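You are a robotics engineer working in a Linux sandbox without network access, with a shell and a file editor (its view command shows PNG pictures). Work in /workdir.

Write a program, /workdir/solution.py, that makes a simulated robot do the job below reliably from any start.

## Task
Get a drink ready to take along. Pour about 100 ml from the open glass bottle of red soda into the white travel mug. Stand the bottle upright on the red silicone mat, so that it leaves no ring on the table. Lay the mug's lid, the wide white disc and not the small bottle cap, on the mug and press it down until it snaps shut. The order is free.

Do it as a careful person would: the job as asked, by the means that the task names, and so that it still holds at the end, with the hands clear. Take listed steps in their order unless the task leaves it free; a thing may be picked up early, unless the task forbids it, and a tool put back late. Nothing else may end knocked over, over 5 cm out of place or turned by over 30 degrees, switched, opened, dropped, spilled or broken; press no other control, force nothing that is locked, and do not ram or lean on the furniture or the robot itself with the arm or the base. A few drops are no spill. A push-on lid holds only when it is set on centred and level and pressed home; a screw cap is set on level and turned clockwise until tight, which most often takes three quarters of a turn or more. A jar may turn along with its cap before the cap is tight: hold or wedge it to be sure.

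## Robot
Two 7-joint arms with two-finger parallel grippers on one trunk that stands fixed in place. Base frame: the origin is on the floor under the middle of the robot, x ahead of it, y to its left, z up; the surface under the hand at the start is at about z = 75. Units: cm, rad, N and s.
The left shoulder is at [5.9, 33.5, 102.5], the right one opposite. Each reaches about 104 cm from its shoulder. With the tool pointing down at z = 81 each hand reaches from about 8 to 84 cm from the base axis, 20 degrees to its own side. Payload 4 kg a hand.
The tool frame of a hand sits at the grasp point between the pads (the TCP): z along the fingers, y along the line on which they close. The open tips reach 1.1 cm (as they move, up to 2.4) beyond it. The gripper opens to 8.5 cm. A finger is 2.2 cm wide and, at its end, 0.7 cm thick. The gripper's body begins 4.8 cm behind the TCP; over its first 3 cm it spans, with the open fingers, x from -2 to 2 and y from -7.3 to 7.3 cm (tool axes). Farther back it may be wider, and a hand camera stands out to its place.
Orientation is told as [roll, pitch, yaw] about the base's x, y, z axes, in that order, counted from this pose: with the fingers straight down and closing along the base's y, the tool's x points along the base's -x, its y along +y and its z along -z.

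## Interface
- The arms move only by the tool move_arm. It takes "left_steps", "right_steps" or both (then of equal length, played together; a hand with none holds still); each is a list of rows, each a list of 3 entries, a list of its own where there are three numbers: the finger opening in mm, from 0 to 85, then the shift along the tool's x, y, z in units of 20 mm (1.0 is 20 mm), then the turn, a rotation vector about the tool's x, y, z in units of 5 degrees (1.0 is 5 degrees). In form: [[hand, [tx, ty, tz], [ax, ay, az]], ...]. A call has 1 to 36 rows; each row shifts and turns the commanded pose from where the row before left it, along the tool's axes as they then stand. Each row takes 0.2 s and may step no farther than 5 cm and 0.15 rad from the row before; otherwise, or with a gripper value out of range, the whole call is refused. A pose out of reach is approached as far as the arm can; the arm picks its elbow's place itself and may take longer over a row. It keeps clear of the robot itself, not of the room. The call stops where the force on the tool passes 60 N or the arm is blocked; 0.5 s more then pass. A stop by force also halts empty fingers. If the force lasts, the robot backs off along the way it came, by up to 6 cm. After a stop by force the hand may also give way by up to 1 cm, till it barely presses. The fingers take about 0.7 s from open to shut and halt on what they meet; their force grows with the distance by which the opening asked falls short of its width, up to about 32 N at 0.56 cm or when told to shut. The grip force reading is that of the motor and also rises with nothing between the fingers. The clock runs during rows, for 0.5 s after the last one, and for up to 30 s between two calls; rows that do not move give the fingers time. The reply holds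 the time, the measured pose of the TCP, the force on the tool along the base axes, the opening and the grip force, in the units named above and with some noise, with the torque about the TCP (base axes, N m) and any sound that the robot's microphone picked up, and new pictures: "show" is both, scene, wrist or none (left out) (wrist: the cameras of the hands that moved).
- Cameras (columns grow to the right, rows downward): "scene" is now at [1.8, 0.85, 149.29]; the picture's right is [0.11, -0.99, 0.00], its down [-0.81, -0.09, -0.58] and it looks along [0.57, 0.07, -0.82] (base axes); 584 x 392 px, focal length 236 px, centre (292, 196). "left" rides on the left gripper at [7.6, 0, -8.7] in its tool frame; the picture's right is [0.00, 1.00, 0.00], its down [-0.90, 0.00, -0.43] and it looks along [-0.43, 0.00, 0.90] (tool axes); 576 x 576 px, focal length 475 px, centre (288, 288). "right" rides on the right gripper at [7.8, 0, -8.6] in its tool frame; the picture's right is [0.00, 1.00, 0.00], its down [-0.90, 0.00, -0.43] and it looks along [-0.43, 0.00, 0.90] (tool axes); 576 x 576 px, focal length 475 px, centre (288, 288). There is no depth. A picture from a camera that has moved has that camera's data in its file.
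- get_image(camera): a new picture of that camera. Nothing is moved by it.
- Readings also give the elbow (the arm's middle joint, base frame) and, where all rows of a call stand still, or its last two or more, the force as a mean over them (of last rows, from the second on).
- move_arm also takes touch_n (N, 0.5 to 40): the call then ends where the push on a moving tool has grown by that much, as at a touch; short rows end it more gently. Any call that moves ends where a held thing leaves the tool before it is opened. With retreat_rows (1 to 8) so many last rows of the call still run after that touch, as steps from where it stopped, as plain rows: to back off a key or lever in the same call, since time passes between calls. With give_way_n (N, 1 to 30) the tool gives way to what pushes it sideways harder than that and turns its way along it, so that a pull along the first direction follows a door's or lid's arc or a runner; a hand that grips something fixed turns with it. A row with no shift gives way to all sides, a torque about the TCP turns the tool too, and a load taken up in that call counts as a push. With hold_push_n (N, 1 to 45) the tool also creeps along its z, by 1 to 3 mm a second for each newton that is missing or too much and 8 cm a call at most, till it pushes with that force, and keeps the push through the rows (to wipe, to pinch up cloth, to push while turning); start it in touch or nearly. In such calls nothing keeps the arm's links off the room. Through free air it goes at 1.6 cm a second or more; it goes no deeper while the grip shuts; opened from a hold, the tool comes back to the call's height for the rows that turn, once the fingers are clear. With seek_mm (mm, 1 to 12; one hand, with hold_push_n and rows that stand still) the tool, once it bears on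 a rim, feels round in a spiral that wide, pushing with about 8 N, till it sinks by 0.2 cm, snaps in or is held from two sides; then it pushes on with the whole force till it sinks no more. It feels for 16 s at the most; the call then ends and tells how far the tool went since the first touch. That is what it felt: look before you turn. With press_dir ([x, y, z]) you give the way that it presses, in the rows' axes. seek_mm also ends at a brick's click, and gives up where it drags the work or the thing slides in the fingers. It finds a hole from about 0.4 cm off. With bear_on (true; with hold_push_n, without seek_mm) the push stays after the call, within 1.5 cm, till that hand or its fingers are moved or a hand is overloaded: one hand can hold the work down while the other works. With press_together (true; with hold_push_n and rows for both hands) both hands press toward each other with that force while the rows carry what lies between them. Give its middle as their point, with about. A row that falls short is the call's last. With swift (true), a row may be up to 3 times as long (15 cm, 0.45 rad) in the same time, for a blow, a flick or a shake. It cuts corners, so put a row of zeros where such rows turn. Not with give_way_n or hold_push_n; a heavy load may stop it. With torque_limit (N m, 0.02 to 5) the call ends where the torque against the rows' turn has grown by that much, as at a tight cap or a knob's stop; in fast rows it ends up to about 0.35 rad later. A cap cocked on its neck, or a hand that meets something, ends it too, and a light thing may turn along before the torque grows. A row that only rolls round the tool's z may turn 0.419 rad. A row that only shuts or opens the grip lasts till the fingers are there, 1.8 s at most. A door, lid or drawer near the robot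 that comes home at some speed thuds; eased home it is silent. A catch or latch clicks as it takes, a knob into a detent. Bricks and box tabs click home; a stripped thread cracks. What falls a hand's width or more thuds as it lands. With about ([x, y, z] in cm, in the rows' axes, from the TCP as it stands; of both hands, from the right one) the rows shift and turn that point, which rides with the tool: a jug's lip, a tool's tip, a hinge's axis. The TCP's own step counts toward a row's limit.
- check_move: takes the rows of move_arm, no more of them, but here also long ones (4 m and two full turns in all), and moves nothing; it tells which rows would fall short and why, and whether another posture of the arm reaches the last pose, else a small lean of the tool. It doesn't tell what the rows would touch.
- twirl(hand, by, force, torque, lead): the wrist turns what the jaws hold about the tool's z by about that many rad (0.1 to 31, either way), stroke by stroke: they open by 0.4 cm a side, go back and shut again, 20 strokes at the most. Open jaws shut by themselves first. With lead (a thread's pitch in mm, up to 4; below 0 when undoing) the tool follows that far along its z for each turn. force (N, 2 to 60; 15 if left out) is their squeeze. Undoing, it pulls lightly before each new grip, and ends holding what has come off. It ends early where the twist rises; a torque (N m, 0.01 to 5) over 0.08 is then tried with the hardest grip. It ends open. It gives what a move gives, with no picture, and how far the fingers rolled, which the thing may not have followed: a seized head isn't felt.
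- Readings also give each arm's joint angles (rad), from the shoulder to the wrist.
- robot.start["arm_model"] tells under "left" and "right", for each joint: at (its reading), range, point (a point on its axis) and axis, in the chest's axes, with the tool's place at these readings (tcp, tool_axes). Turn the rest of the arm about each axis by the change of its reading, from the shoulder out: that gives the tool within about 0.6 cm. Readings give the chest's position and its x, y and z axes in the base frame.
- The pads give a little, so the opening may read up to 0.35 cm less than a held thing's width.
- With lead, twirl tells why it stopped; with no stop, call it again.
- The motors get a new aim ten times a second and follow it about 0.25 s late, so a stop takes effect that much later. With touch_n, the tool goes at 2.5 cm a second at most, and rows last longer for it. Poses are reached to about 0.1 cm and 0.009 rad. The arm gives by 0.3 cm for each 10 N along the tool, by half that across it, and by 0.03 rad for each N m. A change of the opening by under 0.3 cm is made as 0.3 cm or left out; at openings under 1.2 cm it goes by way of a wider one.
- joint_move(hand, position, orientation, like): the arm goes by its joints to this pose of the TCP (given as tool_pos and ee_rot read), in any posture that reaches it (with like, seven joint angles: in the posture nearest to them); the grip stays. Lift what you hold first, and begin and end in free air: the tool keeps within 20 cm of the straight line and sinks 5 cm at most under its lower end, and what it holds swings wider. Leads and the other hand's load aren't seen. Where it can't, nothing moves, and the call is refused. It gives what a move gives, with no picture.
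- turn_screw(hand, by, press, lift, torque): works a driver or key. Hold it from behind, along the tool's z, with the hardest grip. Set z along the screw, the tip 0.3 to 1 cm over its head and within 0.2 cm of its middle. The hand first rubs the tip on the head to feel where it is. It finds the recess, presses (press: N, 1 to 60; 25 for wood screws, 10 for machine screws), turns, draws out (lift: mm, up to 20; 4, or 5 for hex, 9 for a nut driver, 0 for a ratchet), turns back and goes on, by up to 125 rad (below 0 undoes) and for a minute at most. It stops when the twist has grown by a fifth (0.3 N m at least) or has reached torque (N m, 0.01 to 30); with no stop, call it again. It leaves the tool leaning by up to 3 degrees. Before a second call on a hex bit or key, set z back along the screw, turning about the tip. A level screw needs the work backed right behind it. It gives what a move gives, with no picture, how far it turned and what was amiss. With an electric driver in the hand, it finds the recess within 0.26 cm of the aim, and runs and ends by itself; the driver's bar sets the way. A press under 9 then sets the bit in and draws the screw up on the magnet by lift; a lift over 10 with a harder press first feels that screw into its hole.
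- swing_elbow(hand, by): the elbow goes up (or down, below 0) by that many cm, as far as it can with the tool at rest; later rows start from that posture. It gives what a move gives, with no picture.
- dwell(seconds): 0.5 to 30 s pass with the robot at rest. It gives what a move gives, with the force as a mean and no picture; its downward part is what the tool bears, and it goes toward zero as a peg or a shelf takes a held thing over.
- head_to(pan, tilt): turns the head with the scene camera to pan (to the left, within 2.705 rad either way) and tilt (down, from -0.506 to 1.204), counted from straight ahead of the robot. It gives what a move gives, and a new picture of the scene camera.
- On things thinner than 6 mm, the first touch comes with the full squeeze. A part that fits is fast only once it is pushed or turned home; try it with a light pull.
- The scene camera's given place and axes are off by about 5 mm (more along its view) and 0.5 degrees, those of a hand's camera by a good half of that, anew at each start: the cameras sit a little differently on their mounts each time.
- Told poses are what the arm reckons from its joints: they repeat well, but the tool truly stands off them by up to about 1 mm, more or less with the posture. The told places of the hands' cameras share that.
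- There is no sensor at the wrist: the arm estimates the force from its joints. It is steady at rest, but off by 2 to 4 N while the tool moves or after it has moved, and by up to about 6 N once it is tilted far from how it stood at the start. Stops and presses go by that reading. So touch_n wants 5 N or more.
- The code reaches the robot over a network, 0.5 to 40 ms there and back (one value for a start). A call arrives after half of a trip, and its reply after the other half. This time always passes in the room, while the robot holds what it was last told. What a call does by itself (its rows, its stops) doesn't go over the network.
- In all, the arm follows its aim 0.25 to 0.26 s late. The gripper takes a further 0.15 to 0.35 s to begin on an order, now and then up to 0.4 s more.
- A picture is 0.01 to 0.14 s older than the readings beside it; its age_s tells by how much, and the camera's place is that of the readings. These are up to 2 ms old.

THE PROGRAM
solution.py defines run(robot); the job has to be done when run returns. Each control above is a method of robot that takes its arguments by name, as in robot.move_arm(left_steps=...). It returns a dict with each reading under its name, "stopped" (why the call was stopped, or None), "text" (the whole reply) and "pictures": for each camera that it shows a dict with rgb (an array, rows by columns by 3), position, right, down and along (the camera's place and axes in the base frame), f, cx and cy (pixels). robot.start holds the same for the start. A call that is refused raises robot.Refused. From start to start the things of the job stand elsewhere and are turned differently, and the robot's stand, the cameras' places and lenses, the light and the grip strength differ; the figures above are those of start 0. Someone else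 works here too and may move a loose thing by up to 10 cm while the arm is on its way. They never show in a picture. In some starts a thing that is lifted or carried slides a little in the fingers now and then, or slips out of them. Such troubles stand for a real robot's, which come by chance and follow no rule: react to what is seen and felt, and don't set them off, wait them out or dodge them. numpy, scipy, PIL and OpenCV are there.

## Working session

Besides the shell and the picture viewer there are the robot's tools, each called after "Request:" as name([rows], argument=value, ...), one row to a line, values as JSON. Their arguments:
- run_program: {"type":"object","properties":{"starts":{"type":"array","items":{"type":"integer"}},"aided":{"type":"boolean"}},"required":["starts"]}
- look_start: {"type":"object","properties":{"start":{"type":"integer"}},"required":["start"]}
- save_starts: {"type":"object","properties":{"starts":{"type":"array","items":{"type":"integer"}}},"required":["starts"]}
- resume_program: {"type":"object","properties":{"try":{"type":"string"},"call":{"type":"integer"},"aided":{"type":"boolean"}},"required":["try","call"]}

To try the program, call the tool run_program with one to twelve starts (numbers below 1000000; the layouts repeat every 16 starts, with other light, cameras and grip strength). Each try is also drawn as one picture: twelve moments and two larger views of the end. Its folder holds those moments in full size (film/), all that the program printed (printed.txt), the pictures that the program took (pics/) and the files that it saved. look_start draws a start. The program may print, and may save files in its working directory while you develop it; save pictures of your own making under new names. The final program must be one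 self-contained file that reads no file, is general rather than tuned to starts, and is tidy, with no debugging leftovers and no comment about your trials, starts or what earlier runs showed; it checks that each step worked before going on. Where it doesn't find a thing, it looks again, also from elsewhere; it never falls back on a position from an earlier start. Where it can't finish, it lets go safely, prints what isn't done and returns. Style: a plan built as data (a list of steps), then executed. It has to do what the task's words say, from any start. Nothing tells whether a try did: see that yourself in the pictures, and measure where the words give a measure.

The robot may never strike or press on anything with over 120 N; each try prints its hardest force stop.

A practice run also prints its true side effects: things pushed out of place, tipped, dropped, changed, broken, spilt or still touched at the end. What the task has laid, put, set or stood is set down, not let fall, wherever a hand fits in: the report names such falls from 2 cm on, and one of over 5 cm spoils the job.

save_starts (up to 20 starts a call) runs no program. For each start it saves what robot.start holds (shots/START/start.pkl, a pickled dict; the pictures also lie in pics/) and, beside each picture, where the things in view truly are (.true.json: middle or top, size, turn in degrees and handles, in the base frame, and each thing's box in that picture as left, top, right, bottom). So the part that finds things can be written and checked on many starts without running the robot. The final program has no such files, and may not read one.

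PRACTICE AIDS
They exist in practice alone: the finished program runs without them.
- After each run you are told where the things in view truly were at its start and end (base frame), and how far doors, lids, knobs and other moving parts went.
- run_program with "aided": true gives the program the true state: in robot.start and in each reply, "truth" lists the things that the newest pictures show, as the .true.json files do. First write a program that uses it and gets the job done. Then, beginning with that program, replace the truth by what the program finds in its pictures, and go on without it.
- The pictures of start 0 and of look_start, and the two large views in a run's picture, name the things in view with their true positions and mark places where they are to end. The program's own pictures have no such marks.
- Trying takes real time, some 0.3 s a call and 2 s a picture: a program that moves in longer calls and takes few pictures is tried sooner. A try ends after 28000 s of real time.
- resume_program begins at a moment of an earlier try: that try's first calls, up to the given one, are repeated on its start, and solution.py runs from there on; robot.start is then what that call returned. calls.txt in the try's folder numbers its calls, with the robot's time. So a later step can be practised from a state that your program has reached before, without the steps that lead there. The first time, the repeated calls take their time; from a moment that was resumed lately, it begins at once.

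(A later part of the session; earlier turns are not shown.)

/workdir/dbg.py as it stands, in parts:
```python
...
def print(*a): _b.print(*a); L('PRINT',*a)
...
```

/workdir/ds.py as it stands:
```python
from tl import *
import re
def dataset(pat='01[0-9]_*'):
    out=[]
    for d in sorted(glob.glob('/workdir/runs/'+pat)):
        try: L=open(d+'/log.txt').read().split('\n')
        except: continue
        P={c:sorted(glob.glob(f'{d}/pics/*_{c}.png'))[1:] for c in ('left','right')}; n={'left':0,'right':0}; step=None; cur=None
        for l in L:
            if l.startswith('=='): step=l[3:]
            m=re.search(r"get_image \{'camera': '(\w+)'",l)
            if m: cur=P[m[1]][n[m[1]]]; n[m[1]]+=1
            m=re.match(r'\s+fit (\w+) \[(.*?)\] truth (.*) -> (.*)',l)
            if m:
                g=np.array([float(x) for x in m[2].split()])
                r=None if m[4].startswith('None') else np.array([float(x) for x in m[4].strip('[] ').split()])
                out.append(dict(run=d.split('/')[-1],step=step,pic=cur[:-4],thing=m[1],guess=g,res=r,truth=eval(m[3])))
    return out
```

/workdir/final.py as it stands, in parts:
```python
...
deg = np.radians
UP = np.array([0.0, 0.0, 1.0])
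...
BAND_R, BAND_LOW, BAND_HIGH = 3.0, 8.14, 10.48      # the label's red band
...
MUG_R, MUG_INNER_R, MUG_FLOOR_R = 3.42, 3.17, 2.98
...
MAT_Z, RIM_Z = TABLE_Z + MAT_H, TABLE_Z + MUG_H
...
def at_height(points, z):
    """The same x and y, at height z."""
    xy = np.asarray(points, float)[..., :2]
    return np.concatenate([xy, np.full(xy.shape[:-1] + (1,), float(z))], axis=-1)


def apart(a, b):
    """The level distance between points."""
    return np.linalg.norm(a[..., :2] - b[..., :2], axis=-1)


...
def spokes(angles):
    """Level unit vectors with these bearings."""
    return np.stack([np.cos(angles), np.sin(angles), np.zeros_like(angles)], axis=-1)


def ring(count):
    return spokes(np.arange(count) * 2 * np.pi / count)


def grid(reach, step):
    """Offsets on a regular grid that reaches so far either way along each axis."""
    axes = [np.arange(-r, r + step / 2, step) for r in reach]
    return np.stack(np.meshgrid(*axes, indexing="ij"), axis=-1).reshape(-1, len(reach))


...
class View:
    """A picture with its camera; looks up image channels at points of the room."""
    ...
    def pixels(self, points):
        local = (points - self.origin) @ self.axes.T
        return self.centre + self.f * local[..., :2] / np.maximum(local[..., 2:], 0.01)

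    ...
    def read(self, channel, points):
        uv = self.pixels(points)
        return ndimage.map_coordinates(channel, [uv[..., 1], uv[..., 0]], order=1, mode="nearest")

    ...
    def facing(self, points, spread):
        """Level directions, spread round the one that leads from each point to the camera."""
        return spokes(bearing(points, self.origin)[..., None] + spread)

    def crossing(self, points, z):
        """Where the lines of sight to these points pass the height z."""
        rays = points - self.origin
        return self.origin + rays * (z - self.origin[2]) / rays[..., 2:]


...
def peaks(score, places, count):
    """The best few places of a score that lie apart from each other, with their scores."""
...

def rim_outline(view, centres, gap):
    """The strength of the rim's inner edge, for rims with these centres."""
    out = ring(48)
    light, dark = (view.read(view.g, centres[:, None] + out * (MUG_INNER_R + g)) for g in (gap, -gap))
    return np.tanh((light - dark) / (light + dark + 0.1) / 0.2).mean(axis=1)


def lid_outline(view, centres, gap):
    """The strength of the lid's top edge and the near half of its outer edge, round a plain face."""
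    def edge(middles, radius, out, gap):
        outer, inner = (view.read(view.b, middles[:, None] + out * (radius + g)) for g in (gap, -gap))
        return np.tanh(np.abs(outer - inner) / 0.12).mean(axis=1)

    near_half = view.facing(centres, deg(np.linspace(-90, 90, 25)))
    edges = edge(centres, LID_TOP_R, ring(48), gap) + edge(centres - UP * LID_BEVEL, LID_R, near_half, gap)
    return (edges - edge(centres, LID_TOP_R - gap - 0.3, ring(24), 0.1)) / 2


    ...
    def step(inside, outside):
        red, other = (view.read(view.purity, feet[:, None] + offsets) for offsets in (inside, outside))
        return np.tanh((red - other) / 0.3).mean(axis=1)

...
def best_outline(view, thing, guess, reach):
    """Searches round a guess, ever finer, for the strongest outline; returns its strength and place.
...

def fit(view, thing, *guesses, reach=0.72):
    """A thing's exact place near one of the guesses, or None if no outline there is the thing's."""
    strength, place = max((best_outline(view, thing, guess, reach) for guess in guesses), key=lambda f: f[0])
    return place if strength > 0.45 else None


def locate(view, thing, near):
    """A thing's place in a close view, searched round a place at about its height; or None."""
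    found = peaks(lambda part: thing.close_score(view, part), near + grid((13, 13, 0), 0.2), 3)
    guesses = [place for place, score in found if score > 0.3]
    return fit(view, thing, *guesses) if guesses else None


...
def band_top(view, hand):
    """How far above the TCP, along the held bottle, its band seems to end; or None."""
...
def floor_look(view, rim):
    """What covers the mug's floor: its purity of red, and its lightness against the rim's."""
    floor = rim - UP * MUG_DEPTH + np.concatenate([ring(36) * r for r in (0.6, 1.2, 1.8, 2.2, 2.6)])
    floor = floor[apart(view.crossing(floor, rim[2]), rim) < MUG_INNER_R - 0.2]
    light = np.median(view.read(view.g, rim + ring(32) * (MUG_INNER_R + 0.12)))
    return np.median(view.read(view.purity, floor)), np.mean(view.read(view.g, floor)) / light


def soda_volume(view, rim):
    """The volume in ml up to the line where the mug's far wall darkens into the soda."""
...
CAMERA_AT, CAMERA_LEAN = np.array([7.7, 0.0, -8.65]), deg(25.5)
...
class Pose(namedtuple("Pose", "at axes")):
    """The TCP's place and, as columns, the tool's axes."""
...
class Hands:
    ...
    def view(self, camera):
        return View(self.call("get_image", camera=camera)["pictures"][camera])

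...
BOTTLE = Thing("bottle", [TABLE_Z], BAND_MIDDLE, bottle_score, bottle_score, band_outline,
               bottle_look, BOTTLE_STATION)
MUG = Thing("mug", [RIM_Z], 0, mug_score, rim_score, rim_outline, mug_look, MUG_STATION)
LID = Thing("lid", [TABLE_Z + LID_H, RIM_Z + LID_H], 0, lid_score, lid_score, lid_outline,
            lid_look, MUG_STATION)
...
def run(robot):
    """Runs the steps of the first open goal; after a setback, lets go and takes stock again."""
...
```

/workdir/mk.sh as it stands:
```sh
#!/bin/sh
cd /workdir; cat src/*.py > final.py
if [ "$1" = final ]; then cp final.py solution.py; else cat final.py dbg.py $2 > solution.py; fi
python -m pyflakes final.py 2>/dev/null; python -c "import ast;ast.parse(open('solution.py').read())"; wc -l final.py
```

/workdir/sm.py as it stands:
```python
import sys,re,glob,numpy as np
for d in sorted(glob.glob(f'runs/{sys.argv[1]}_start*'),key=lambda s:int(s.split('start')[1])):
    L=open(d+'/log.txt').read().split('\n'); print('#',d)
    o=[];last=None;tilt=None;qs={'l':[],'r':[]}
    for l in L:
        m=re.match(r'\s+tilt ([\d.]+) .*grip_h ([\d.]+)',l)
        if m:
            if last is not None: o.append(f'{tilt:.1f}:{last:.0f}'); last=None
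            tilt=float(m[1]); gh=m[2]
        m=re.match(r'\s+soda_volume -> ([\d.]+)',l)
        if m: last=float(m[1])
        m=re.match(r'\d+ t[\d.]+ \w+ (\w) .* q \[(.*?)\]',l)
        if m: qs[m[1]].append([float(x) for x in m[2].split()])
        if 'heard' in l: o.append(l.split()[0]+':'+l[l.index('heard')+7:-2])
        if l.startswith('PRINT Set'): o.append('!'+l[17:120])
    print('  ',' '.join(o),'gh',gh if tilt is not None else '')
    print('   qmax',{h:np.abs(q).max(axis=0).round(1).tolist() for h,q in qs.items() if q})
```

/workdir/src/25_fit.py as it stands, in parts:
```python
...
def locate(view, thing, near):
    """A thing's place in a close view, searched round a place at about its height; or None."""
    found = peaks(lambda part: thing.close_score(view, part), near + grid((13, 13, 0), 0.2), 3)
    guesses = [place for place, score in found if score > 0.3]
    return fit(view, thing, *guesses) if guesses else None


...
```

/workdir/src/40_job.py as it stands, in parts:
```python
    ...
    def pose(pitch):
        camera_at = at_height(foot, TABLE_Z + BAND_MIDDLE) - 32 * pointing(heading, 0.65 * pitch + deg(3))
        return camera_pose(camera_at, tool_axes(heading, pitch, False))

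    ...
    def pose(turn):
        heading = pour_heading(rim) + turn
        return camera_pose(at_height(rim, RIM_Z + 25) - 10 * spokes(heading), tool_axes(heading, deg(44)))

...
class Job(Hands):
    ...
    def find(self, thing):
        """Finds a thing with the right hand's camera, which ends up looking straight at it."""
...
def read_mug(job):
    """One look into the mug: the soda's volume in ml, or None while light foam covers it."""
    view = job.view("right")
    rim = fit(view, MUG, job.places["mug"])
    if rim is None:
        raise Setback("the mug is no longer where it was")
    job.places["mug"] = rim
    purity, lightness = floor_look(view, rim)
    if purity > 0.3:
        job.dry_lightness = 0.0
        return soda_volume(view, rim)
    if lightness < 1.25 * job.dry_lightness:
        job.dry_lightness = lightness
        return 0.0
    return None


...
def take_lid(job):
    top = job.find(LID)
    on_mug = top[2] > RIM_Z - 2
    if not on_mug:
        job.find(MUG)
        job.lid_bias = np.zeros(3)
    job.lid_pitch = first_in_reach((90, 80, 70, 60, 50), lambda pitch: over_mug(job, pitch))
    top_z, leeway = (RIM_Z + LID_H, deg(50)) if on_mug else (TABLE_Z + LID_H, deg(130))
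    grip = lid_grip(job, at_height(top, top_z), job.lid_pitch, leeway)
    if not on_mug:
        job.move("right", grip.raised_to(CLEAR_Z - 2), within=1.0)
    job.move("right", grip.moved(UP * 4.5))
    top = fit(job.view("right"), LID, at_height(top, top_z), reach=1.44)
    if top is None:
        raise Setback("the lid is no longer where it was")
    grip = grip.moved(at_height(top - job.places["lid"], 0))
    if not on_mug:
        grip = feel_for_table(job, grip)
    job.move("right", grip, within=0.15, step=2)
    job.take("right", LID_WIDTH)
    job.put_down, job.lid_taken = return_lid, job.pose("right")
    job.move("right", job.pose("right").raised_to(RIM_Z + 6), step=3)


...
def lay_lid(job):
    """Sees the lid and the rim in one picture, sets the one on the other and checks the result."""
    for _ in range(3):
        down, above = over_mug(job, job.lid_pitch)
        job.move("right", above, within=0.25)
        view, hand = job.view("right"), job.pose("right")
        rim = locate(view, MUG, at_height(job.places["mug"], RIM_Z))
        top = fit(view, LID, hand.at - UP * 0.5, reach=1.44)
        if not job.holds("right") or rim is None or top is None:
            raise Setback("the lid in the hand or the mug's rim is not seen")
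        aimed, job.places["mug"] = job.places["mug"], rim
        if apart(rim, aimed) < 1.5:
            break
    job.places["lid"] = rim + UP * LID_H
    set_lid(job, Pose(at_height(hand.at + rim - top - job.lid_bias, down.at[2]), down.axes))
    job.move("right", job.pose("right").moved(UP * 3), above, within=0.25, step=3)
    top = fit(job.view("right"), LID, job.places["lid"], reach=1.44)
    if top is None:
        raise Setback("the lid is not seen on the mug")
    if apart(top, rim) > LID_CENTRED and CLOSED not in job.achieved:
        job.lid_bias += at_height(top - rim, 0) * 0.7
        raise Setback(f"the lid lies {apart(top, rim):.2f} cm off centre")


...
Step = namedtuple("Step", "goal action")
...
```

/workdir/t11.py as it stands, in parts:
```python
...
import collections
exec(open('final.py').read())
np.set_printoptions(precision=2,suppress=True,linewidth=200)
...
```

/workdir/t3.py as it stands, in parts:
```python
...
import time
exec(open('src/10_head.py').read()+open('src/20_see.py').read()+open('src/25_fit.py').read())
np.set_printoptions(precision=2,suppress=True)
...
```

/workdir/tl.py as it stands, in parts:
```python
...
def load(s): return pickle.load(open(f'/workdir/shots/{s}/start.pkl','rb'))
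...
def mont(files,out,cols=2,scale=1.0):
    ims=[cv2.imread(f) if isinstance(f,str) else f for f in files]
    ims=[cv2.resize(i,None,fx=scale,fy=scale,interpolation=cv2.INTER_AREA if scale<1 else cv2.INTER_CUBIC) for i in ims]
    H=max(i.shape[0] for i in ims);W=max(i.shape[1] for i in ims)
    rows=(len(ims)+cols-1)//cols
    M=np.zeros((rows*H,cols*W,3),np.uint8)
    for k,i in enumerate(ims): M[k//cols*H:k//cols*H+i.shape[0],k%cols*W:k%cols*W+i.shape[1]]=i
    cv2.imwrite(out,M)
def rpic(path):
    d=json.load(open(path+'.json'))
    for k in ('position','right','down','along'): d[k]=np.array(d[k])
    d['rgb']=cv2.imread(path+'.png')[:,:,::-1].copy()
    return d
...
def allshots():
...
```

```bash
cd /workdir && cat > t12.py <<'EOF'
from ds import *
import collections,sys,pickle
exec(open('final.py').read())
np.set_printoptions(precision=2,suppress=True,linewidth=200)
D=dataset(); seen=collections.Counter(); T={'mug':MUG,'lid':LID,'bottle':BOTTLE}
TRUE=[];FALSE=[]; known=collections.defaultdict(list)
for e in D:
    if e['res'] is not None: known[e['run'],e['thing']].append(e['res'])
done=set()
for e in D:
    k=(e['run'],e['step'],e['thing']); seen[k]+=1
    if seen[k]>2 and not (e['step']=='pour' and seen[k]%10==0): continue
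    g=e['res'] if e['res'] is not None else e['guess']
    TRUE.append((e['run'],e['step'],e['thing'],e['pic'],g))
    if e['pic'] in done or e['step']=='pour' or (e['step'] in('watch_mug','check_bottle') and seen[k]>1): continue
    done.add(e['pic']); v=View(rpic(e['pic']))
    for t in T.values():
        for z in t.heights:
            near=v.crossing(v.origin+v.axes[2],z+t.mark_h); near=at_height(near,z)
            if np.linalg.norm(near-v.origin)>60 or v.origin[2]<z+12: continue
            for pl,sc in peaks(lambda p:t.close_score(v,p),near+grid((13,13,0),0.3),3):
                if sc>0.25 and all(np.linalg.norm(pl-q)>3 for q in known[e['run'],t.name]): FALSE.append((e['run'],e['step'],t.name,e['pic'],pl,sc))
for s,tag,k,p,tr in allshots():
    if k!='right' or tag in('start','survey'): continue
    n=tag.rstrip('2'); TRUE.append((f'006_{s}','look'+tag,n,p,np.r_[tr[n],T[n].heights[0]]))
pickle.dump((TRUE,FALSE),open('/tmp/tf.pkl','wb')); print(len(TRUE),len(FALSE))
EOF
time python t12.py; cat > t13.py <<'EOF'
from ds import *
import collections,sys,pickle
src=open('final.py').read()
for a,b in zip(sys.argv[2::2],sys.argv[3::2]):
    assert a in src,a; src=src.replace(a,b)
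exec(src)
np.set_printoptions(precision=2,suppress=True,linewidth=200)
T={'mug':MUG,'lid':LID,'bottle':BOTTLE}
TRUE,FALSE=pickle.load(open('/tmp/tf.pkl','rb'))
R=collections.defaultdict(list)
for kind,S in(('T',TRUE),('F',FALSE)):
    for run,step,n,pic,g,*sc in S:
        if n not in sys.argv[1]: continue
        v=View(rpic(pic) if isinstance(pic,str) else pic)
        st,pl=best_outline(v,T[n],g,0.36 if kind=='T' and step[:4]!='look' else 0.72)
        R[kind,n,step if kind=='T' else ''].append((round(float(st),2),run[2:],pic[-13:-10] if isinstance(pic,str) else '',*([pl.round(0).tolist(),round(sc[0],2)] if sc else [])))
for k,v in R.items():
    v.sort(reverse=k[0]=='F'); print(k,len(v),'med',v[len(v)//2][0],*v[:2 if k[0]=='T' else 6])
EOF
time python t13.py mug,lid,bottle
```

```text
320 624
('T', 'bottle', 'take_neck') 21 med 0.54 (0.46, '3_start12', 'ics') (0.47, '2_start6', 'ics')
('T', 'bottle', 'check_bottle') 34 med 0.62 (0.58, '0_start1', 'pic') (0.58, '3_start13', 'pic')
('T', 'mug', 'watch_mug') 34 med 0.8 (0.69, '3_start7', 'ics') (0.71, '3_start9', 'ics')
('T', 'bottle', 'take_body') 19 med 0.62 (0.58, '0_start1', 'pic') (0.58, '3_start13', 'pic')
('T', 'mug', 'pour') 64 med 0.75 (0.64, '3_start11', 'ics') (0.65, '2_start6', 'ics')
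('T', 'lid', 'take_lid') 32 med 0.77 (0.66, '3_start11', 'ics') (0.7, '3_start12', 'ics')
('T', 'mug', 'take_lid') 17 med 0.8 (0.72, '3_start9', 'ics') (0.73, '3_start7', 'ics')
('T', 'mug', 'lay_lid') 17 med 0.63 (0.42, '3_start7', 'ics') (0.53, '3_start7', 'ics')
('T', 'lid', 'lay_lid') 32 med 0.69 (0.51, '1_start4', 'ics') (0.55, '2_start15', 'ics')
('T', 'bottle', 'pour') 2 med 0.59 (0.59, '1_start15', 'pic') (0.59, '1_start15', 'pic')
('T', 'mug', 'lookmug') 12 med 0.81 (0.74, '6_7', '') (0.75, '6_12', '')
('T', 'lid', 'looklid') 12 med 0.79 (0.75, '6_11', '') (0.77, '6_12', '')
('T', 'bottle', 'lookbottle') 12 med 0.37 (0.27, '6_12', '') (0.31, '6_9', '')
('T', 'bottle', 'lookbottle2') 12 med 0.25 (0.16, '6_12', '') (0.21, '6_9', '')
('F', 'mug', '') 184 med 0.25 (0.68, '1_start0', 'ics', [93.0, -22.0, 89.0], 0.42) (0.65, '1_start0', 'ics', [85.0, -23.0, 89.0], 0.44) (0.52, '3_start13', 'ics', [77.0, -4.0, 86.0], 0.4) (0.52, '3_start11', 'ics', [79.0, -37.0, 88.0], 0.43) (0.5, '3_start11', 'ics', [71.0, -37.0, 89.0], 0.45) (0.5, '2_start2', 'ics', [71.0, -33.0, 89.0], 0.44)
('F', 'lid', '') 373 med 0.21 (0.81, '1_start10', 'pic', [37.0, -10.0, 76.0], 0.57) (0.78, '1_start15', 'pic', [47.0, 0.0, 76.0], 0.65) (0.76, '1_start15', 'pic', [47.0, 0.0, 76.0], 0.58) (0.41, '3_start12', 'ics', [48.0, -14.0, 78.0], 0.86) (0.4, '3_start14', 'ics', [59.0, -9.0, 76.0], 0.79) (0.4, '3_start11', 'ics', [49.0, -20.0, 75.0], 0.88)
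('F', 'bottle', '') 67 med 0.27 (0.34, '3_start11', 'ics', [60.0, -7.0, 73.0], 0.3) (0.33, '3_start11', 'pic', [58.0, -2.0, 74.0], 0.54) (0.33, '3_start11', 'ics', [60.0, -7.0, 73.0], 0.27) (0.32, '3_start14', 'pic', [68.0, 7.0, 74.0], 0.53) (0.32, '3_start11', 'pic', [58.0, -2.0, 75.0], 0.55) (0.31, '3_start7', 'pic', [57.0, 3.0, 74.0], 0.6)
real	0m53.841s
user	0m52.319s
sys	0m1.675s

real	0m56.398s
user	0m56.237s
sys	0m0.308s
```

```bash
cd /workdir && (python t13.py bottle "(red - other) / 0.3" "(red - other) / 0.15" ; echo; python t13.py bottle "(red - other) / 0.3" "(red - other) / 0.2" "return (top + bottom + sides) / 3" "return (top + bottom + sides + np.minimum(top, bottom)) / 4") > /tmp/o1 & (python t13.py mug "light, dark = (view.read(view.g, centres" "light, dark = (view.read(view.b, centres" "(light + dark + 0.1) / 0.2)" "(light + dark + 0.1) / 0.12)"; echo;  python t13.py mug "light, dark = (view.read(view.g, centres[:, None] + out * (MUG_INNER_R + g)) for g in (gap, -gap))" "light, dark, a, b = (view.read(view.b, centres[:, None] + out * (r + g)) for r in (MUG_INNER_R, MUG_R) for g in (gap, -gap))" "return np.tanh((light - dark) / (light + dark + 0.1) / 0.2).mean(axis=1)" "return (np.tanh((light - dark) / (light + dark + 0.1) / 0.12)+np.tanh((b-a) / (a+b + 0.1) / 0.12)).mean(axis=1)/2") > /tmp/o2; wait; cut -c1-330 /tmp/o1 /tmp/o2
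```

```text
('T', 'bottle', 'take_neck') 21 med 0.79 (0.7, '3_start12', 'ics') (0.72, '2_start5', 'ics')
('T', 'bottle', 'check_bottle') 34 med 0.82 (0.78, '0_start1', 'pic') (0.79, '0_start1', 'pic')
('T', 'bottle', 'take_body') 19 med 0.81 (0.78, '0_start1', 'pic') (0.79, '1_start15', 'pic')
('T', 'bottle', 'pour') 2 med 0.79 (0.79, '1_start15', 'pic') (0.79, '1_start15', 'pic')
('T', 'bottle', 'lookbottle') 12 med 0.61 (0.47, '6_12', '') (0.55, '6_9', '')
('T', 'bottle', 'lookbottle2') 12 med 0.45 (0.31, '6_12', '') (0.39, '6_11', '')
('F', 'bottle', '') 67 med 0.35 (0.53, '3_start11', 'ics', [60.0, -7.0, 73.0], 0.3) (0.52, '3_start11', 'ics', [60.0, -7.0, 73.0], 0.27) (0.46, '2_start5', 'ics', [65.0, -3.0, 73.0], 0.39) (0.45, '2_start5', 'ics', [65.0, -3.0, 73.0], 0.41) (0.41, '1_start4', 'ics', [60.0, 3.0, 73.0], 0.25) (0.4, '3_start11', 'pic', [58.0, -2.0,

('T', 'bottle', 'take_neck') 21 med 0.71 (0.62, '3_start12', 'ics') (0.64, '2_start6', 'ics')
('T', 'bottle', 'check_bottle') 34 med 0.78 (0.74, '0_start1', 'pic') (0.74, '3_start13', 'pic')
('T', 'bottle', 'take_body') 19 med 0.77 (0.74, '0_start1', 'pic') (0.75, '1_start15', 'pic')
('T', 'bottle', 'pour') 2 med 0.75 (0.75, '1_start15', 'pic') (0.75, '1_start15', 'pic')
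('T', 'bottle', 'lookbottle') 12 med 0.51 (0.39, '6_12', '') (0.44, '6_9', '')
('T', 'bottle', 'lookbottle2') 12 med 0.36 (0.24, '6_12', '') (0.3, '6_9', '')
('F', 'bottle', '') 67 med 0.32 (0.38, '3_start11', 'ics', [60.0, -7.0, 73.0], 0.3) (0.37, '3_start14', 'pic', [68.0, 7.0, 74.0], 0.53) (0.37, '3_start11', 'pic', [58.0, -2.0, 74.0], 0.54) (0.37, '3_start11', 'ics', [60.0, -7.0, 73.0], 0.27) (0.36, '3_start11', 'pic', [58.0, -2.0, 74.0], 0.55) (0.36, '1_start4', 'pic', [58.0, 8.
('T', 'mug', 'watch_mug') 34 med 0.95 (0.9, '3_start7', 'ics') (0.91, '1_start4', 'ics')
('T', 'mug', 'pour') 64 med 0.91 (0.78, '2_start6', 'ics') (0.79, '3_start11', 'ics')
('T', 'mug', 'take_lid') 17 med 0.95 (0.9, '3_start9', 'ics') (0.91, '1_start4', 'ics')
('T', 'mug', 'lay_lid') 17 med 0.87 (0.73, '3_start7', 'ics') (0.79, '3_start9', 'ics')
('T', 'mug', 'lookmug') 12 med 0.96 (0.93, '6_12', '') (0.94, '6_11', '')
('F', 'mug', '') 184 med 0.32 (0.78, '1_start0', 'ics', [93.0, -22.0, 89.0], 0.42) (0.68, '1_start0', 'ics', [85.0, -23.0, 89.0], 0.44) (0.65, '3_start11', 'ics', [79.0, -37.0, 88.0], 0.43) (0.62, '3_start13', 'ics', [77.0, -4.0, 86.0], 0.4) (0.62, '1_start0', 'ics', [49.0, 25.0, 86.0], 0.49) (0.59, '2_start3', 'ics', [56.0, -6.

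('T', 'mug', 'watch_mug') 34 med 0.87 (0.77, '2_start10', 'ics') (0.79, '2_start10', 'ics')
('T', 'mug', 'pour') 64 med 0.83 (0.73, '2_start10', 'ics') (0.73, '3_start11', 'ics')
('T', 'mug', 'take_lid') 17 med 0.87 (0.79, '2_start10', 'ics') (0.83, '3_start8', 'ics')
('T', 'mug', 'lay_lid') 17 med 0.8 (0.69, '1_start4', 'ics') (0.69, '2_start15', 'ics')
('T', 'mug', 'lookmug') 12 med 0.87 (0.77, '6_7', '') (0.8, '6_15', '')
('F', 'mug', '') 184 med 0.14 (0.63, '3_start11', 'ics', [71.0, -37.0, 89.0], 0.45) (0.6, '2_start2', 'ics', [71.0, -33.0, 89.0], 0.44) (0.59, '1_start0', 'ics', [85.0, -23.0, 89.0], 0.44) (0.52, '3_start7', 'ics', [72.0, -33.0, 89.0], 0.37) (0.51, '1_start0', 'ics', [93.0, -22.0, 89.0], 0.42) (0.46, '3_start12', 'ics', [73.0, -
```

```bash
cd /workdir && python - <<'EOF'
p='src/25_fit.py'; s=open(p).read()
def rep(a,b):
    global s
    assert s.count(a)==1,(s.count(a),a); s=s.replace(a,b)
a=s.index('def rim_outline'); b=s.index('def lid_outline')
s=s[:a]+'''def rim_outline(view, centres, gap):
    """The strength of the light rim's inner and outer edge, for rims with these centres."""
    def edge(radius, gap):
        light, dark = (view.read(view.b, centres[:, None] + ring(48) * (radius + g)) for g in (gap, -gap))
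        return np.tanh((light - dark) / (light + dark + 0.1) / 0.12).mean(axis=1)

    return 0.6 * edge(MUG_INNER_R, gap) + 0.4 * edge(MUG_R, -gap)


'''+s[b:]
rep("(red - other) / 0.3","(red - other) / 0.2")
rep("return (top + bottom + sides) / 3","return (top + bottom + np.minimum(top, bottom) + sides) / 4")
rep("def fit(view, thing, *guesses, reach=0.72):","def fit(view, thing, *guesses, reach=0.72, least=0.4):")
rep("return place if strength > 0.45 else None","return place if strength > least else None")
rep("return fit(view, thing, *guesses) if","return fit(view, thing, *guesses, least=0.52) if")
open(p,'w').write(s)
p='src/40_job.py'; s=open(p).read()
rep('''    top = job.find(LID)
    on_mug = top[2] > RIM_Z - 2
''','''    job.find(LID)
    seen = job.places.pop("lid")
    on_mug = seen[2] > RIM_Z - 2
''')
rep("at_height(top, top_z), job.lid_pitch, leeway)","at_height(seen, top_z), job.lid_pitch, leeway)")
rep("LID, at_height(top, top_z), reach=1.44)","LID, at_height(seen, top_z), reach=1.44)")
rep('''at_height(top - job.places["lid"], 0)''','''at_height(top - seen, 0)''')
open(p,'w').write(s)
EOF
./mk.sh dbg; cat > t14.py <<'EOF'
from ds import *
import collections,sys,pickle
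exec(open('final.py').read())
np.set_printoptions(precision=2,suppress=True,linewidth=200)
T={'mug':MUG,'lid':LID,'bottle':BOTTLE}
TRUE,FALSE=pickle.load(open('/tmp/tf.pkl','rb'))
def aug(p,gain,blur,seed):
    r=np.random.default_rng(seed); q=dict(p)
    x=p['rgb'].astype(np.float32)*gain*r.uniform(0.93,1.07,3)
    if blur: x=cv2.GaussianBlur(x.astype(np.float32),(0,0),blur)
    q['rgb']=np.clip(x+r.normal(0,3,x.shape),0,255).astype(np.uint8); return q
R=collections.defaultdict(list)
gain=float(sys.argv[1])
for i,(run,step,n,pic,g) in enumerate(TRUE):
    if step[:4]=='look': continue
    p=rpic(pic); v0=View(p); v=View(aug(p,gain,0.7,i)); t=T[n]
    s0,p0=best_outline(v0,t,g,0.24); st,pl=best_outline(v,t,g,0.24)
    rng=np.linalg.norm(v.origin-g); key=(n,step,'far' if rng>22 else 'near')
    z=min(t.heights,key=lambda z:abs(z-pl[2]))
    sc=max(t.close_score(v,(at_height(pl,z)+grid((1.2,1.2,0),0.2))))
    x=0
    if step=='pour' and n=='mug':
        a,b=floor_look(v0,p0),floor_look(v,pl)
        if a[0]>0.3: R['red',].append((b[0],soda_volume(v,pl)-soda_volume(v0,p0)))
        else: R['dry',].append((b[0],b[1]))
        r=np.random.default_rng(i); x=best_outline(v,t,g+spokes(r.uniform(0,6.3))*r.uniform(2,7),0.72)[0]
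    R[key].append((s0,st,sc,apart(pl,p0),x))
for k,v in R.items():
    a=np.array(v); print(k,len(v),'min',a.min(axis=0),'max',a.max(axis=0))
EOF
python t14.py 1.2 > /tmp/o1 & python t14.py 0.75 > /tmp/o2; wait; cat /tmp/o1; echo; cat /tmp/o2
```

```text
997 final.py
('bottle', 'take_neck', 'far') 21 min [0.62 0.61 0.6  0.01 0.  ] max [0.79 0.75 0.97 0.34 0.  ]
('bottle', 'check_bottle', 'far') 34 min [0.74 0.72 0.9  0.02 0.  ] max [0.82 0.81 1.   0.24 0.  ]
('mug', 'watch_mug', 'far') 34 min [0.8  0.67 0.72 0.   0.  ] max [0.94 0.91 1.   0.04 0.  ]
('bottle', 'take_body', 'far') 19 min [0.74 0.73 0.91 0.   0.  ] max [0.81 0.8  1.   0.21 0.  ]
('dry',) 46 min [0.04 0.2 ] max [0.13 0.65]
('mug', 'pour', 'far') 64 min [0.73 0.71 0.66 0.   0.03] max [0.93 0.9  1.   0.07 0.23]
('red',) 18 min [ 0.39 -1.73] max [0.9  0.87]
('lid', 'take_lid', 'far') 17 min [0.71 0.7  0.44 0.   0.  ] max [0.81 0.79 0.93 0.12 0.  ]
('mug', 'take_lid', 'far') 17 min [0.82 0.76 0.75 0.   0.  ] max [0.93 0.9  0.99 0.04 0.  ]
('lid', 'take_lid', 'near') 15 min [0.66 0.65 0.06 0.   0.  ] max [0.8  0.78 0.59 0.02 0.  ]
('mug', 'lay_lid', 'near') 17 min [0.7  0.44 0.35 0.   0.  ] max [0.88 0.85 0.95 0.02 0.  ]
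('lid', 'lay_lid', 'near') 32 min [0.51 0.43 0.   0.   0.  ] max [0.85 0.81 0.8  0.03 0.  ]
('bottle', 'pour', 'far') 2 min [0.75 0.73 0.97 0.09 0.  ] max [0.75 0.74 0.99 0.3  0.  ]

('bottle', 'take_neck', 'far') 21 min [0.62 0.61 0.59 0.01 0.  ] max [0.79 0.75 0.87 0.31 0.  ]
('bottle', 'check_bottle', 'far') 34 min [0.74 0.71 0.92 0.   0.  ] max [0.82 0.8  1.   0.34 0.  ]
('mug', 'watch_mug', 'far') 34 min [0.8  0.78 0.72 0.   0.  ] max [0.94 0.91 1.   0.06 0.  ]
('bottle', 'take_body', 'far') 19 min [0.74 0.72 0.95 0.   0.  ] max [0.81 0.79 1.   0.21 0.  ]
('dry',) 46 min [0.04 0.2 ] max [0.13 0.65]
('mug', 'pour', 'far') 64 min [0.73 0.71 0.65 0.   0.04] max [0.93 0.9  1.   0.07 0.24]
('red',) 18 min [ 0.38 -1.73] max [0.9  0.87]
('lid', 'take_lid', 'far') 17 min [0.71 0.7  0.4  0.   0.  ] max [0.81 0.78 0.69 0.06 0.  ]
('mug', 'take_lid', 'far') 17 min [0.82 0.79 0.83 0.01 0.  ] max [0.93 0.9  0.99 0.03 0.  ]
('lid', 'take_lid', 'near') 15 min [0.66 0.66 0.06 0.   0.  ] max [0.8  0.78 0.61 0.02 0.  ]
('mug', 'lay_lid', 'near') 17 min [0.7  0.67 0.61 0.   0.  ] max [0.88 0.85 0.98 0.01 0.  ]
('lid', 'lay_lid', 'near') 32 min [0.51 0.48 0.   0.   0.  ] max [0.85 0.81 0.79 0.12 0.  ]
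('bottle', 'pour', 'far') 2 min [0.75 0.73 0.98 0.09 0.  ] max [0.75 0.73 0.99 0.26 0.  ]
```

```bash
cd /workdir && python - <<'EOF'
p='src/25_fit.py'; s=open(p).read()
def rep(a,b):
    global s
    assert s.count(a)==1,(s.count(a),a); s=s.replace(a,b)
rep("least=0.4):","least=0.33):")
rep("if score > 0.3]","if score > 0.2]")
open(p,'w').write(s)
p='src/40_job.py'; s=open(p).read()
rep("    if purity > 0.3:\n","    if purity > 0.25:\n")
rep('''        view, hand = job.view("right"), job.pose("right")
        rim = locate(view, MUG, at_height(job.places["mug"], RIM_Z))
''','''        view, hand, aimed = job.view("right"), job.pose("right"), at_height(job.places["mug"], RIM_Z)
        rim = fit(view, MUG, aimed, reach=1.44)
        rim = locate(view, MUG, aimed) if rim is None else rim
''')
rep('''        aimed, job.places["mug"] = job.places["mug"], rim
''','''        job.places["mug"] = rim
''')
open(p,'w').write(s)
EOF
cat > f1.py <<'EOF'

# ---- fault injection
_c=Counter()
def once(k,n=1):
    _c[k]+=1; return _c[k]==n
def _inj(s):
    n=s.action.__name__
    def act(job):
        if n=='pour' and once(n): job.places['mug']=job.places['mug']+[5,5,0]
        if n=='lay_lid' and once(n): job.places['mug']=job.places['mug']+[-4,6,0]; job.lid_bias=np.array([0.5,0.3,0])
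        if n=='take_body' and once(n): job.places['bottle']=job.places['bottle']+[7,0,0]
        s.action(job)
        if n=='choose_spot' and once(n): job.spot=job.spot+[-1,7,0]
    act.__name__=n
    return Step(s.goal,act)
PLAN=[_inj(s) for s in PLAN]
_mg=measure_grip
def measure_grip(job):
    r=_mg(job)
    if job.dry_lightness==0 and _c['mg']<2:
        _c['mg']+=1; return False
    return r
EOF
./mk.sh dbg f1.py
```

```text
998 final.py
```

Request:
run_program(starts=[1,4], aided=true)

```text
start 1: the program ran to its end; ended at 623 s after 325 calls; force stops 0; side effects: none; picture: runs/014_start1/film.png
truly, at the start (base frame, cm): cranberry soda bottle middle [70.5, 4.9, 85.6], turned 74.0 degrees; white travel mug middle [54.0, -7.2, 81.3], turned -165.0 degrees; silicone iron rest middle [50.0, 30.0, 75.2], turned 180.0 degrees
truly, at the end (base frame, cm): cranberry soda bottle middle [51.0, 30.2, 86.0], turned 90.0 degrees; white travel mug middle [54.0, -7.2, 81.3], turned -165.0 degrees; silicone iron rest middle [50.0, 30.0, 75.2], turned 180.0 degrees; used round brush middle [41.0, -50.1, 84.1], turned -180.0 degrees; used flat brush middle [40.5, -51.0, 84.6], turned 180.0 degrees; used filbert brush middle [41.2, -52.0, 83.6], turned 180.0 degrees; brown brush pot middle [43.0, -51.0, 80.2], turned 180.0 degrees; forest practice board middle [70.5, 50.0, 75.3], turned -90.0 degrees
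truly, parts that move: dial turns from 0 (shut) to 355 (open) degrees: 0 at the start, 0 to 0 on the way, 0 at the end
Setback in check_bottle: the bottle is not seen standing on the mat.
Setback in pour: the mug is no longer where it was.
Setback in pour: the bottle has slid too far in the hand.
The mug holds 100 ml.
Setback in lay_lid: the lid lies 0.65 cm off centre.
The drink is ready.

start 4: the program ran to its end; ended at 609 s after 325 calls; force stops 0; side effects: none; picture: runs/014_start4/film.png
truly, at the start (base frame, cm): cranberry soda bottle middle [62.5, -13.8, 85.6], turned 52.0 degrees; white travel mug middle [68.4, -2.9, 81.3], turned -81.0 degrees; silicone iron rest middle [45.0, 20.0, 75.2], turned 180.0 degrees; bottle cap middle [45.0, -30.0, 75.6], turned 180.0 degrees; mug lid middle [37.0, -5.0, 75.5], turned 180.0 degrees; dial middle [60.0, 3.0, 79.8], turned to 0.0 degrees (shut 0.0, open 355.0)
truly, at the end (base frame, cm): cranberry soda bottle middle [44.2, 17.9, 86.0], turned 88.0 degrees; white travel mug middle [68.4, -3.0, 81.3], turned -81.0 degrees; silicone iron rest middle [45.0, 20.0, 75.2], turned 180.0 degrees; used round brush middle [36.0, -60.1, 84.1], turned -180.0 degrees; used flat brush middle [35.5, -61.0, 84.6], turned 180.0 degrees; used filbert brush middle [36.2, -62.0, 83.6], turned 180.0 degrees; forest practice board middle [65.5, 40.0, 75.3], turned -90.0 degrees; bottle cap middle [45.0, -30.0, 75.6], turned 180.0 degrees; lake practice board middle [65.5, 60.0, 75.3], turned -90.0 degrees; brown brush pot middle [38.0, -61.0, 80.2], turned 180.0 degrees; stoneware jar middle [40.0, 80.0, 80.2], turned 180.0 degrees
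truly, parts that move: dial turns from 0 (shut) to 355 (open) degrees: 0 at the start, 0 to 0 on the way, 0 at the end; lamp button slides from 0 (shut) to 2 (open) mm: -0 at the start, -0 to -0 on the way, -0 at the end
Setback in check_bottle: the bottle is not seen standing on the mat.
Setback in pour: the mug is no longer where it was.
Setback in pour: the bottle has slid too far in the hand.
The mug holds 103 ml.
Setback in lay_lid: the lid lies 0.54 cm off centre.
The drink is ready.
```

```bash
cd /workdir; python sm.py 014 | grep -v qmax | sed 's/!\([a-z_]*\):[^.]*\./!\1/g'; cat > t15.py <<'EOF'
from tl import *
exec(open('final.py').read())
ims=[]
for run in ('013_start12','013_start13','013_start9','014_start4'):
    F=sorted(glob.glob(f'runs/{run}/pics/*left.png'))
    H=[]
    for f in F[1:]:
        p=rpic(f[:-4]); v=View(p); ax=np.column_stack([-0.903*v.axes[1]-0.43*v.axes[2],v.axes[0],-0.43*v.axes[1]+0.903*v.axes[2]])
        if ax[2,0]>0.99 and band_top(v,Pose(v.origin-ax@CAMERA_AT,ax)) is not None: H.append(f)
    print(H[1],H[-1]); ims+=[cv2.imread(H[1])[200:,100:476],cv2.imread(H[-1])[200:,100:476]]
mont(ims,'/tmp/a.png',4,1.0)
EOF
python t15.py
```

```text
# runs/014_start1
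   !check_bottle !pour !pour 85.0:37 0.0:39 0.0:38 60.1:38 62.1:38 64.2:38 66.2:37 68.3:38 70.4:37 72.5:38 74.5:38 76.6:38 78.7:38 80.7:38 82.8:38 84.8:38 86.9:67 88.0:91 88.3:100 !lay_lid65 cm off centre. 319:snap gh 9.43
# runs/014_start4
   !check_bottle !pour !pour 85.0:42 0.0:43 0.0:45 59.8:43 61.7:44 63.6:44 65.4:43 67.3:44 69.2:43 71.1:43 73.0:43 74.9:43 76.8:44 78.6:44 80.5:42 82.4:44 84.2:44 86.1:53 87.7:78 88.4:94 88.8:103 !lay_lid54 cm off centre. 319:snap gh 8.47
runs/013_start12/pics/039_left.png runs/013_start12/pics/125_left.png
runs/013_start13/pics/040_left.png runs/013_start13/pics/113_left.png
runs/013_start9/pics/040_left.png runs/013_start9/pics/128_left.png
runs/014_start4/pics/066_left.png runs/014_start4/pics/305_left.png
```

View /tmp/a.png

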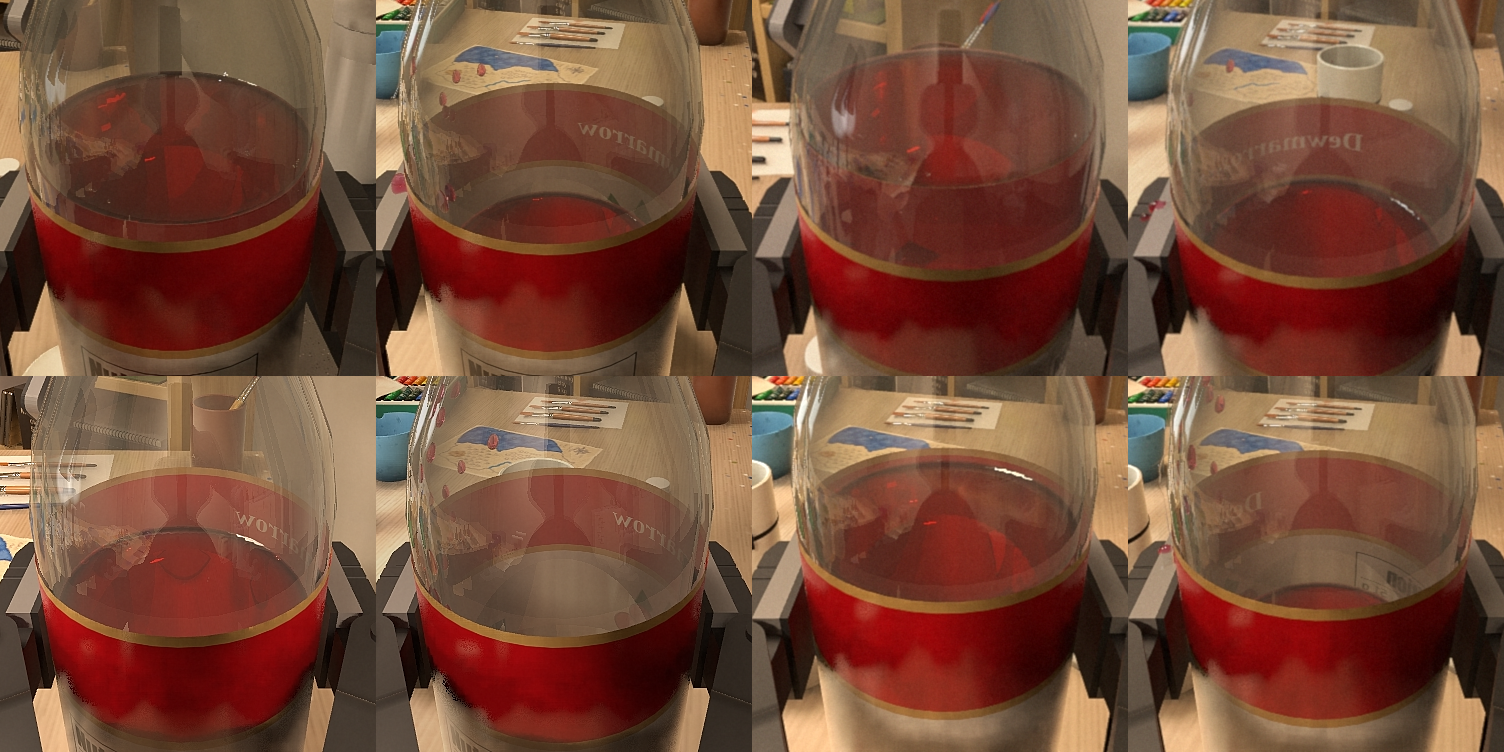

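```bash
cd /workdir && cat > t16.py <<'EOF'
from tl import *
exec(open('final.py').read())
np.set_printoptions(precision=2,suppress=True)
ims=[]
for f in ('013_start12/pics/039','013_start12/pics/125','013_start13/pics/040','013_start13/pics/113'):
    p=rpic('runs/'+f+'_left'); v=View(p); ax=np.column_stack([-0.903*v.axes[1]-0.43*v.axes[2],v.axes[0],-0.43*v.axes[1]+0.903*v.axes[2]])
    tcp=v.origin-ax@CAMERA_AT
    # axis from the near and far top edge of the band (both visible through the glass)
    best=[]
    G=tcp-UP*8.5+grid((0.9,0.9,0.6),0.06)
    near=v.facing(tcp,deg(np.linspace(-65,65,21)))
    def e(P): return v.read(v.g,P)
    s=(e(G[:,None]+near*3.03+UP*(BAND_HIGH+0.07))-e(G[:,None]+near*3.03+UP*(BAND_HIGH-0.07))).mean(1)
    fl=v.facing(tcp,deg(np.array([-70,70]))); 
    foot=G[s.argmax()]
    out=-v.facing(foot,deg(np.linspace(-60,60,31)))
    res=[]
    for r in (2.6,2.7,2.8):
        H=np.arange(5,13,0.03); P=foot+out*r+UP*H[:,None,None]
        st=np.median(v.read(v.purity,P-UP*0.15)-v.read(v.purity,P+UP*0.15),axis=1); res.append((r,H[st.argmax()].round(2),st.max().round(2)))
    print(f,foot-tcp,res)
    im=p['rgb'][:,:,::-1].copy()
    for q in v.pixels(foot+ring(60)*2.7+UP*res[1][1]): cv2.circle(im,tuple(q.round().astype(int)),1,(0,255,0),-1)
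    ims.append(im[180:556,100:476])
for run in ('013_start12','013_start13','013_start9','014_start4'):
    F=sorted(glob.glob(f'runs/{run}/pics/*right.png')); ims.append(cv2.resize(cv2.imread(F[-4 if run[2]=='3' else -8]),(376,376),interpolation=cv2.INTER_AREA))
mont(ims,'/tmp/a.png',4,1.0)
EOF
python t16.py
```

```text
013_start12/pics/039 [ 0.3  -0.12 -8.44] [(2.6, np.float64(11.12), np.float32(0.09)), (2.7, np.float64(11.09), np.float32(0.09)), (2.8, np.float64(6.02), np.float32(0.09))]
013_start12/pics/125 [ 0.24  0.   -8.44] [(2.6, np.float64(10.79), np.float32(0.15)), (2.7, np.float64(10.76), np.float32(0.14)), (2.8, np.float64(10.7), np.float32(0.15))]
013_start13/pics/040 [-0.12  0.42 -8.44] [(2.6, np.float64(11.78), np.float32(0.11)), (2.7, np.float64(11.75), np.float32(0.11)), (2.8, np.float64(11.75), np.float32(0.1))]
013_start13/pics/113 [-0.24  0.42 -8.56] [(2.6, np.float64(8.09), np.float32(0.18)), (2.7, np.float64(8.0), np.float32(0.19)), (2.8, np.float64(7.91), np.float32(0.16))]
```

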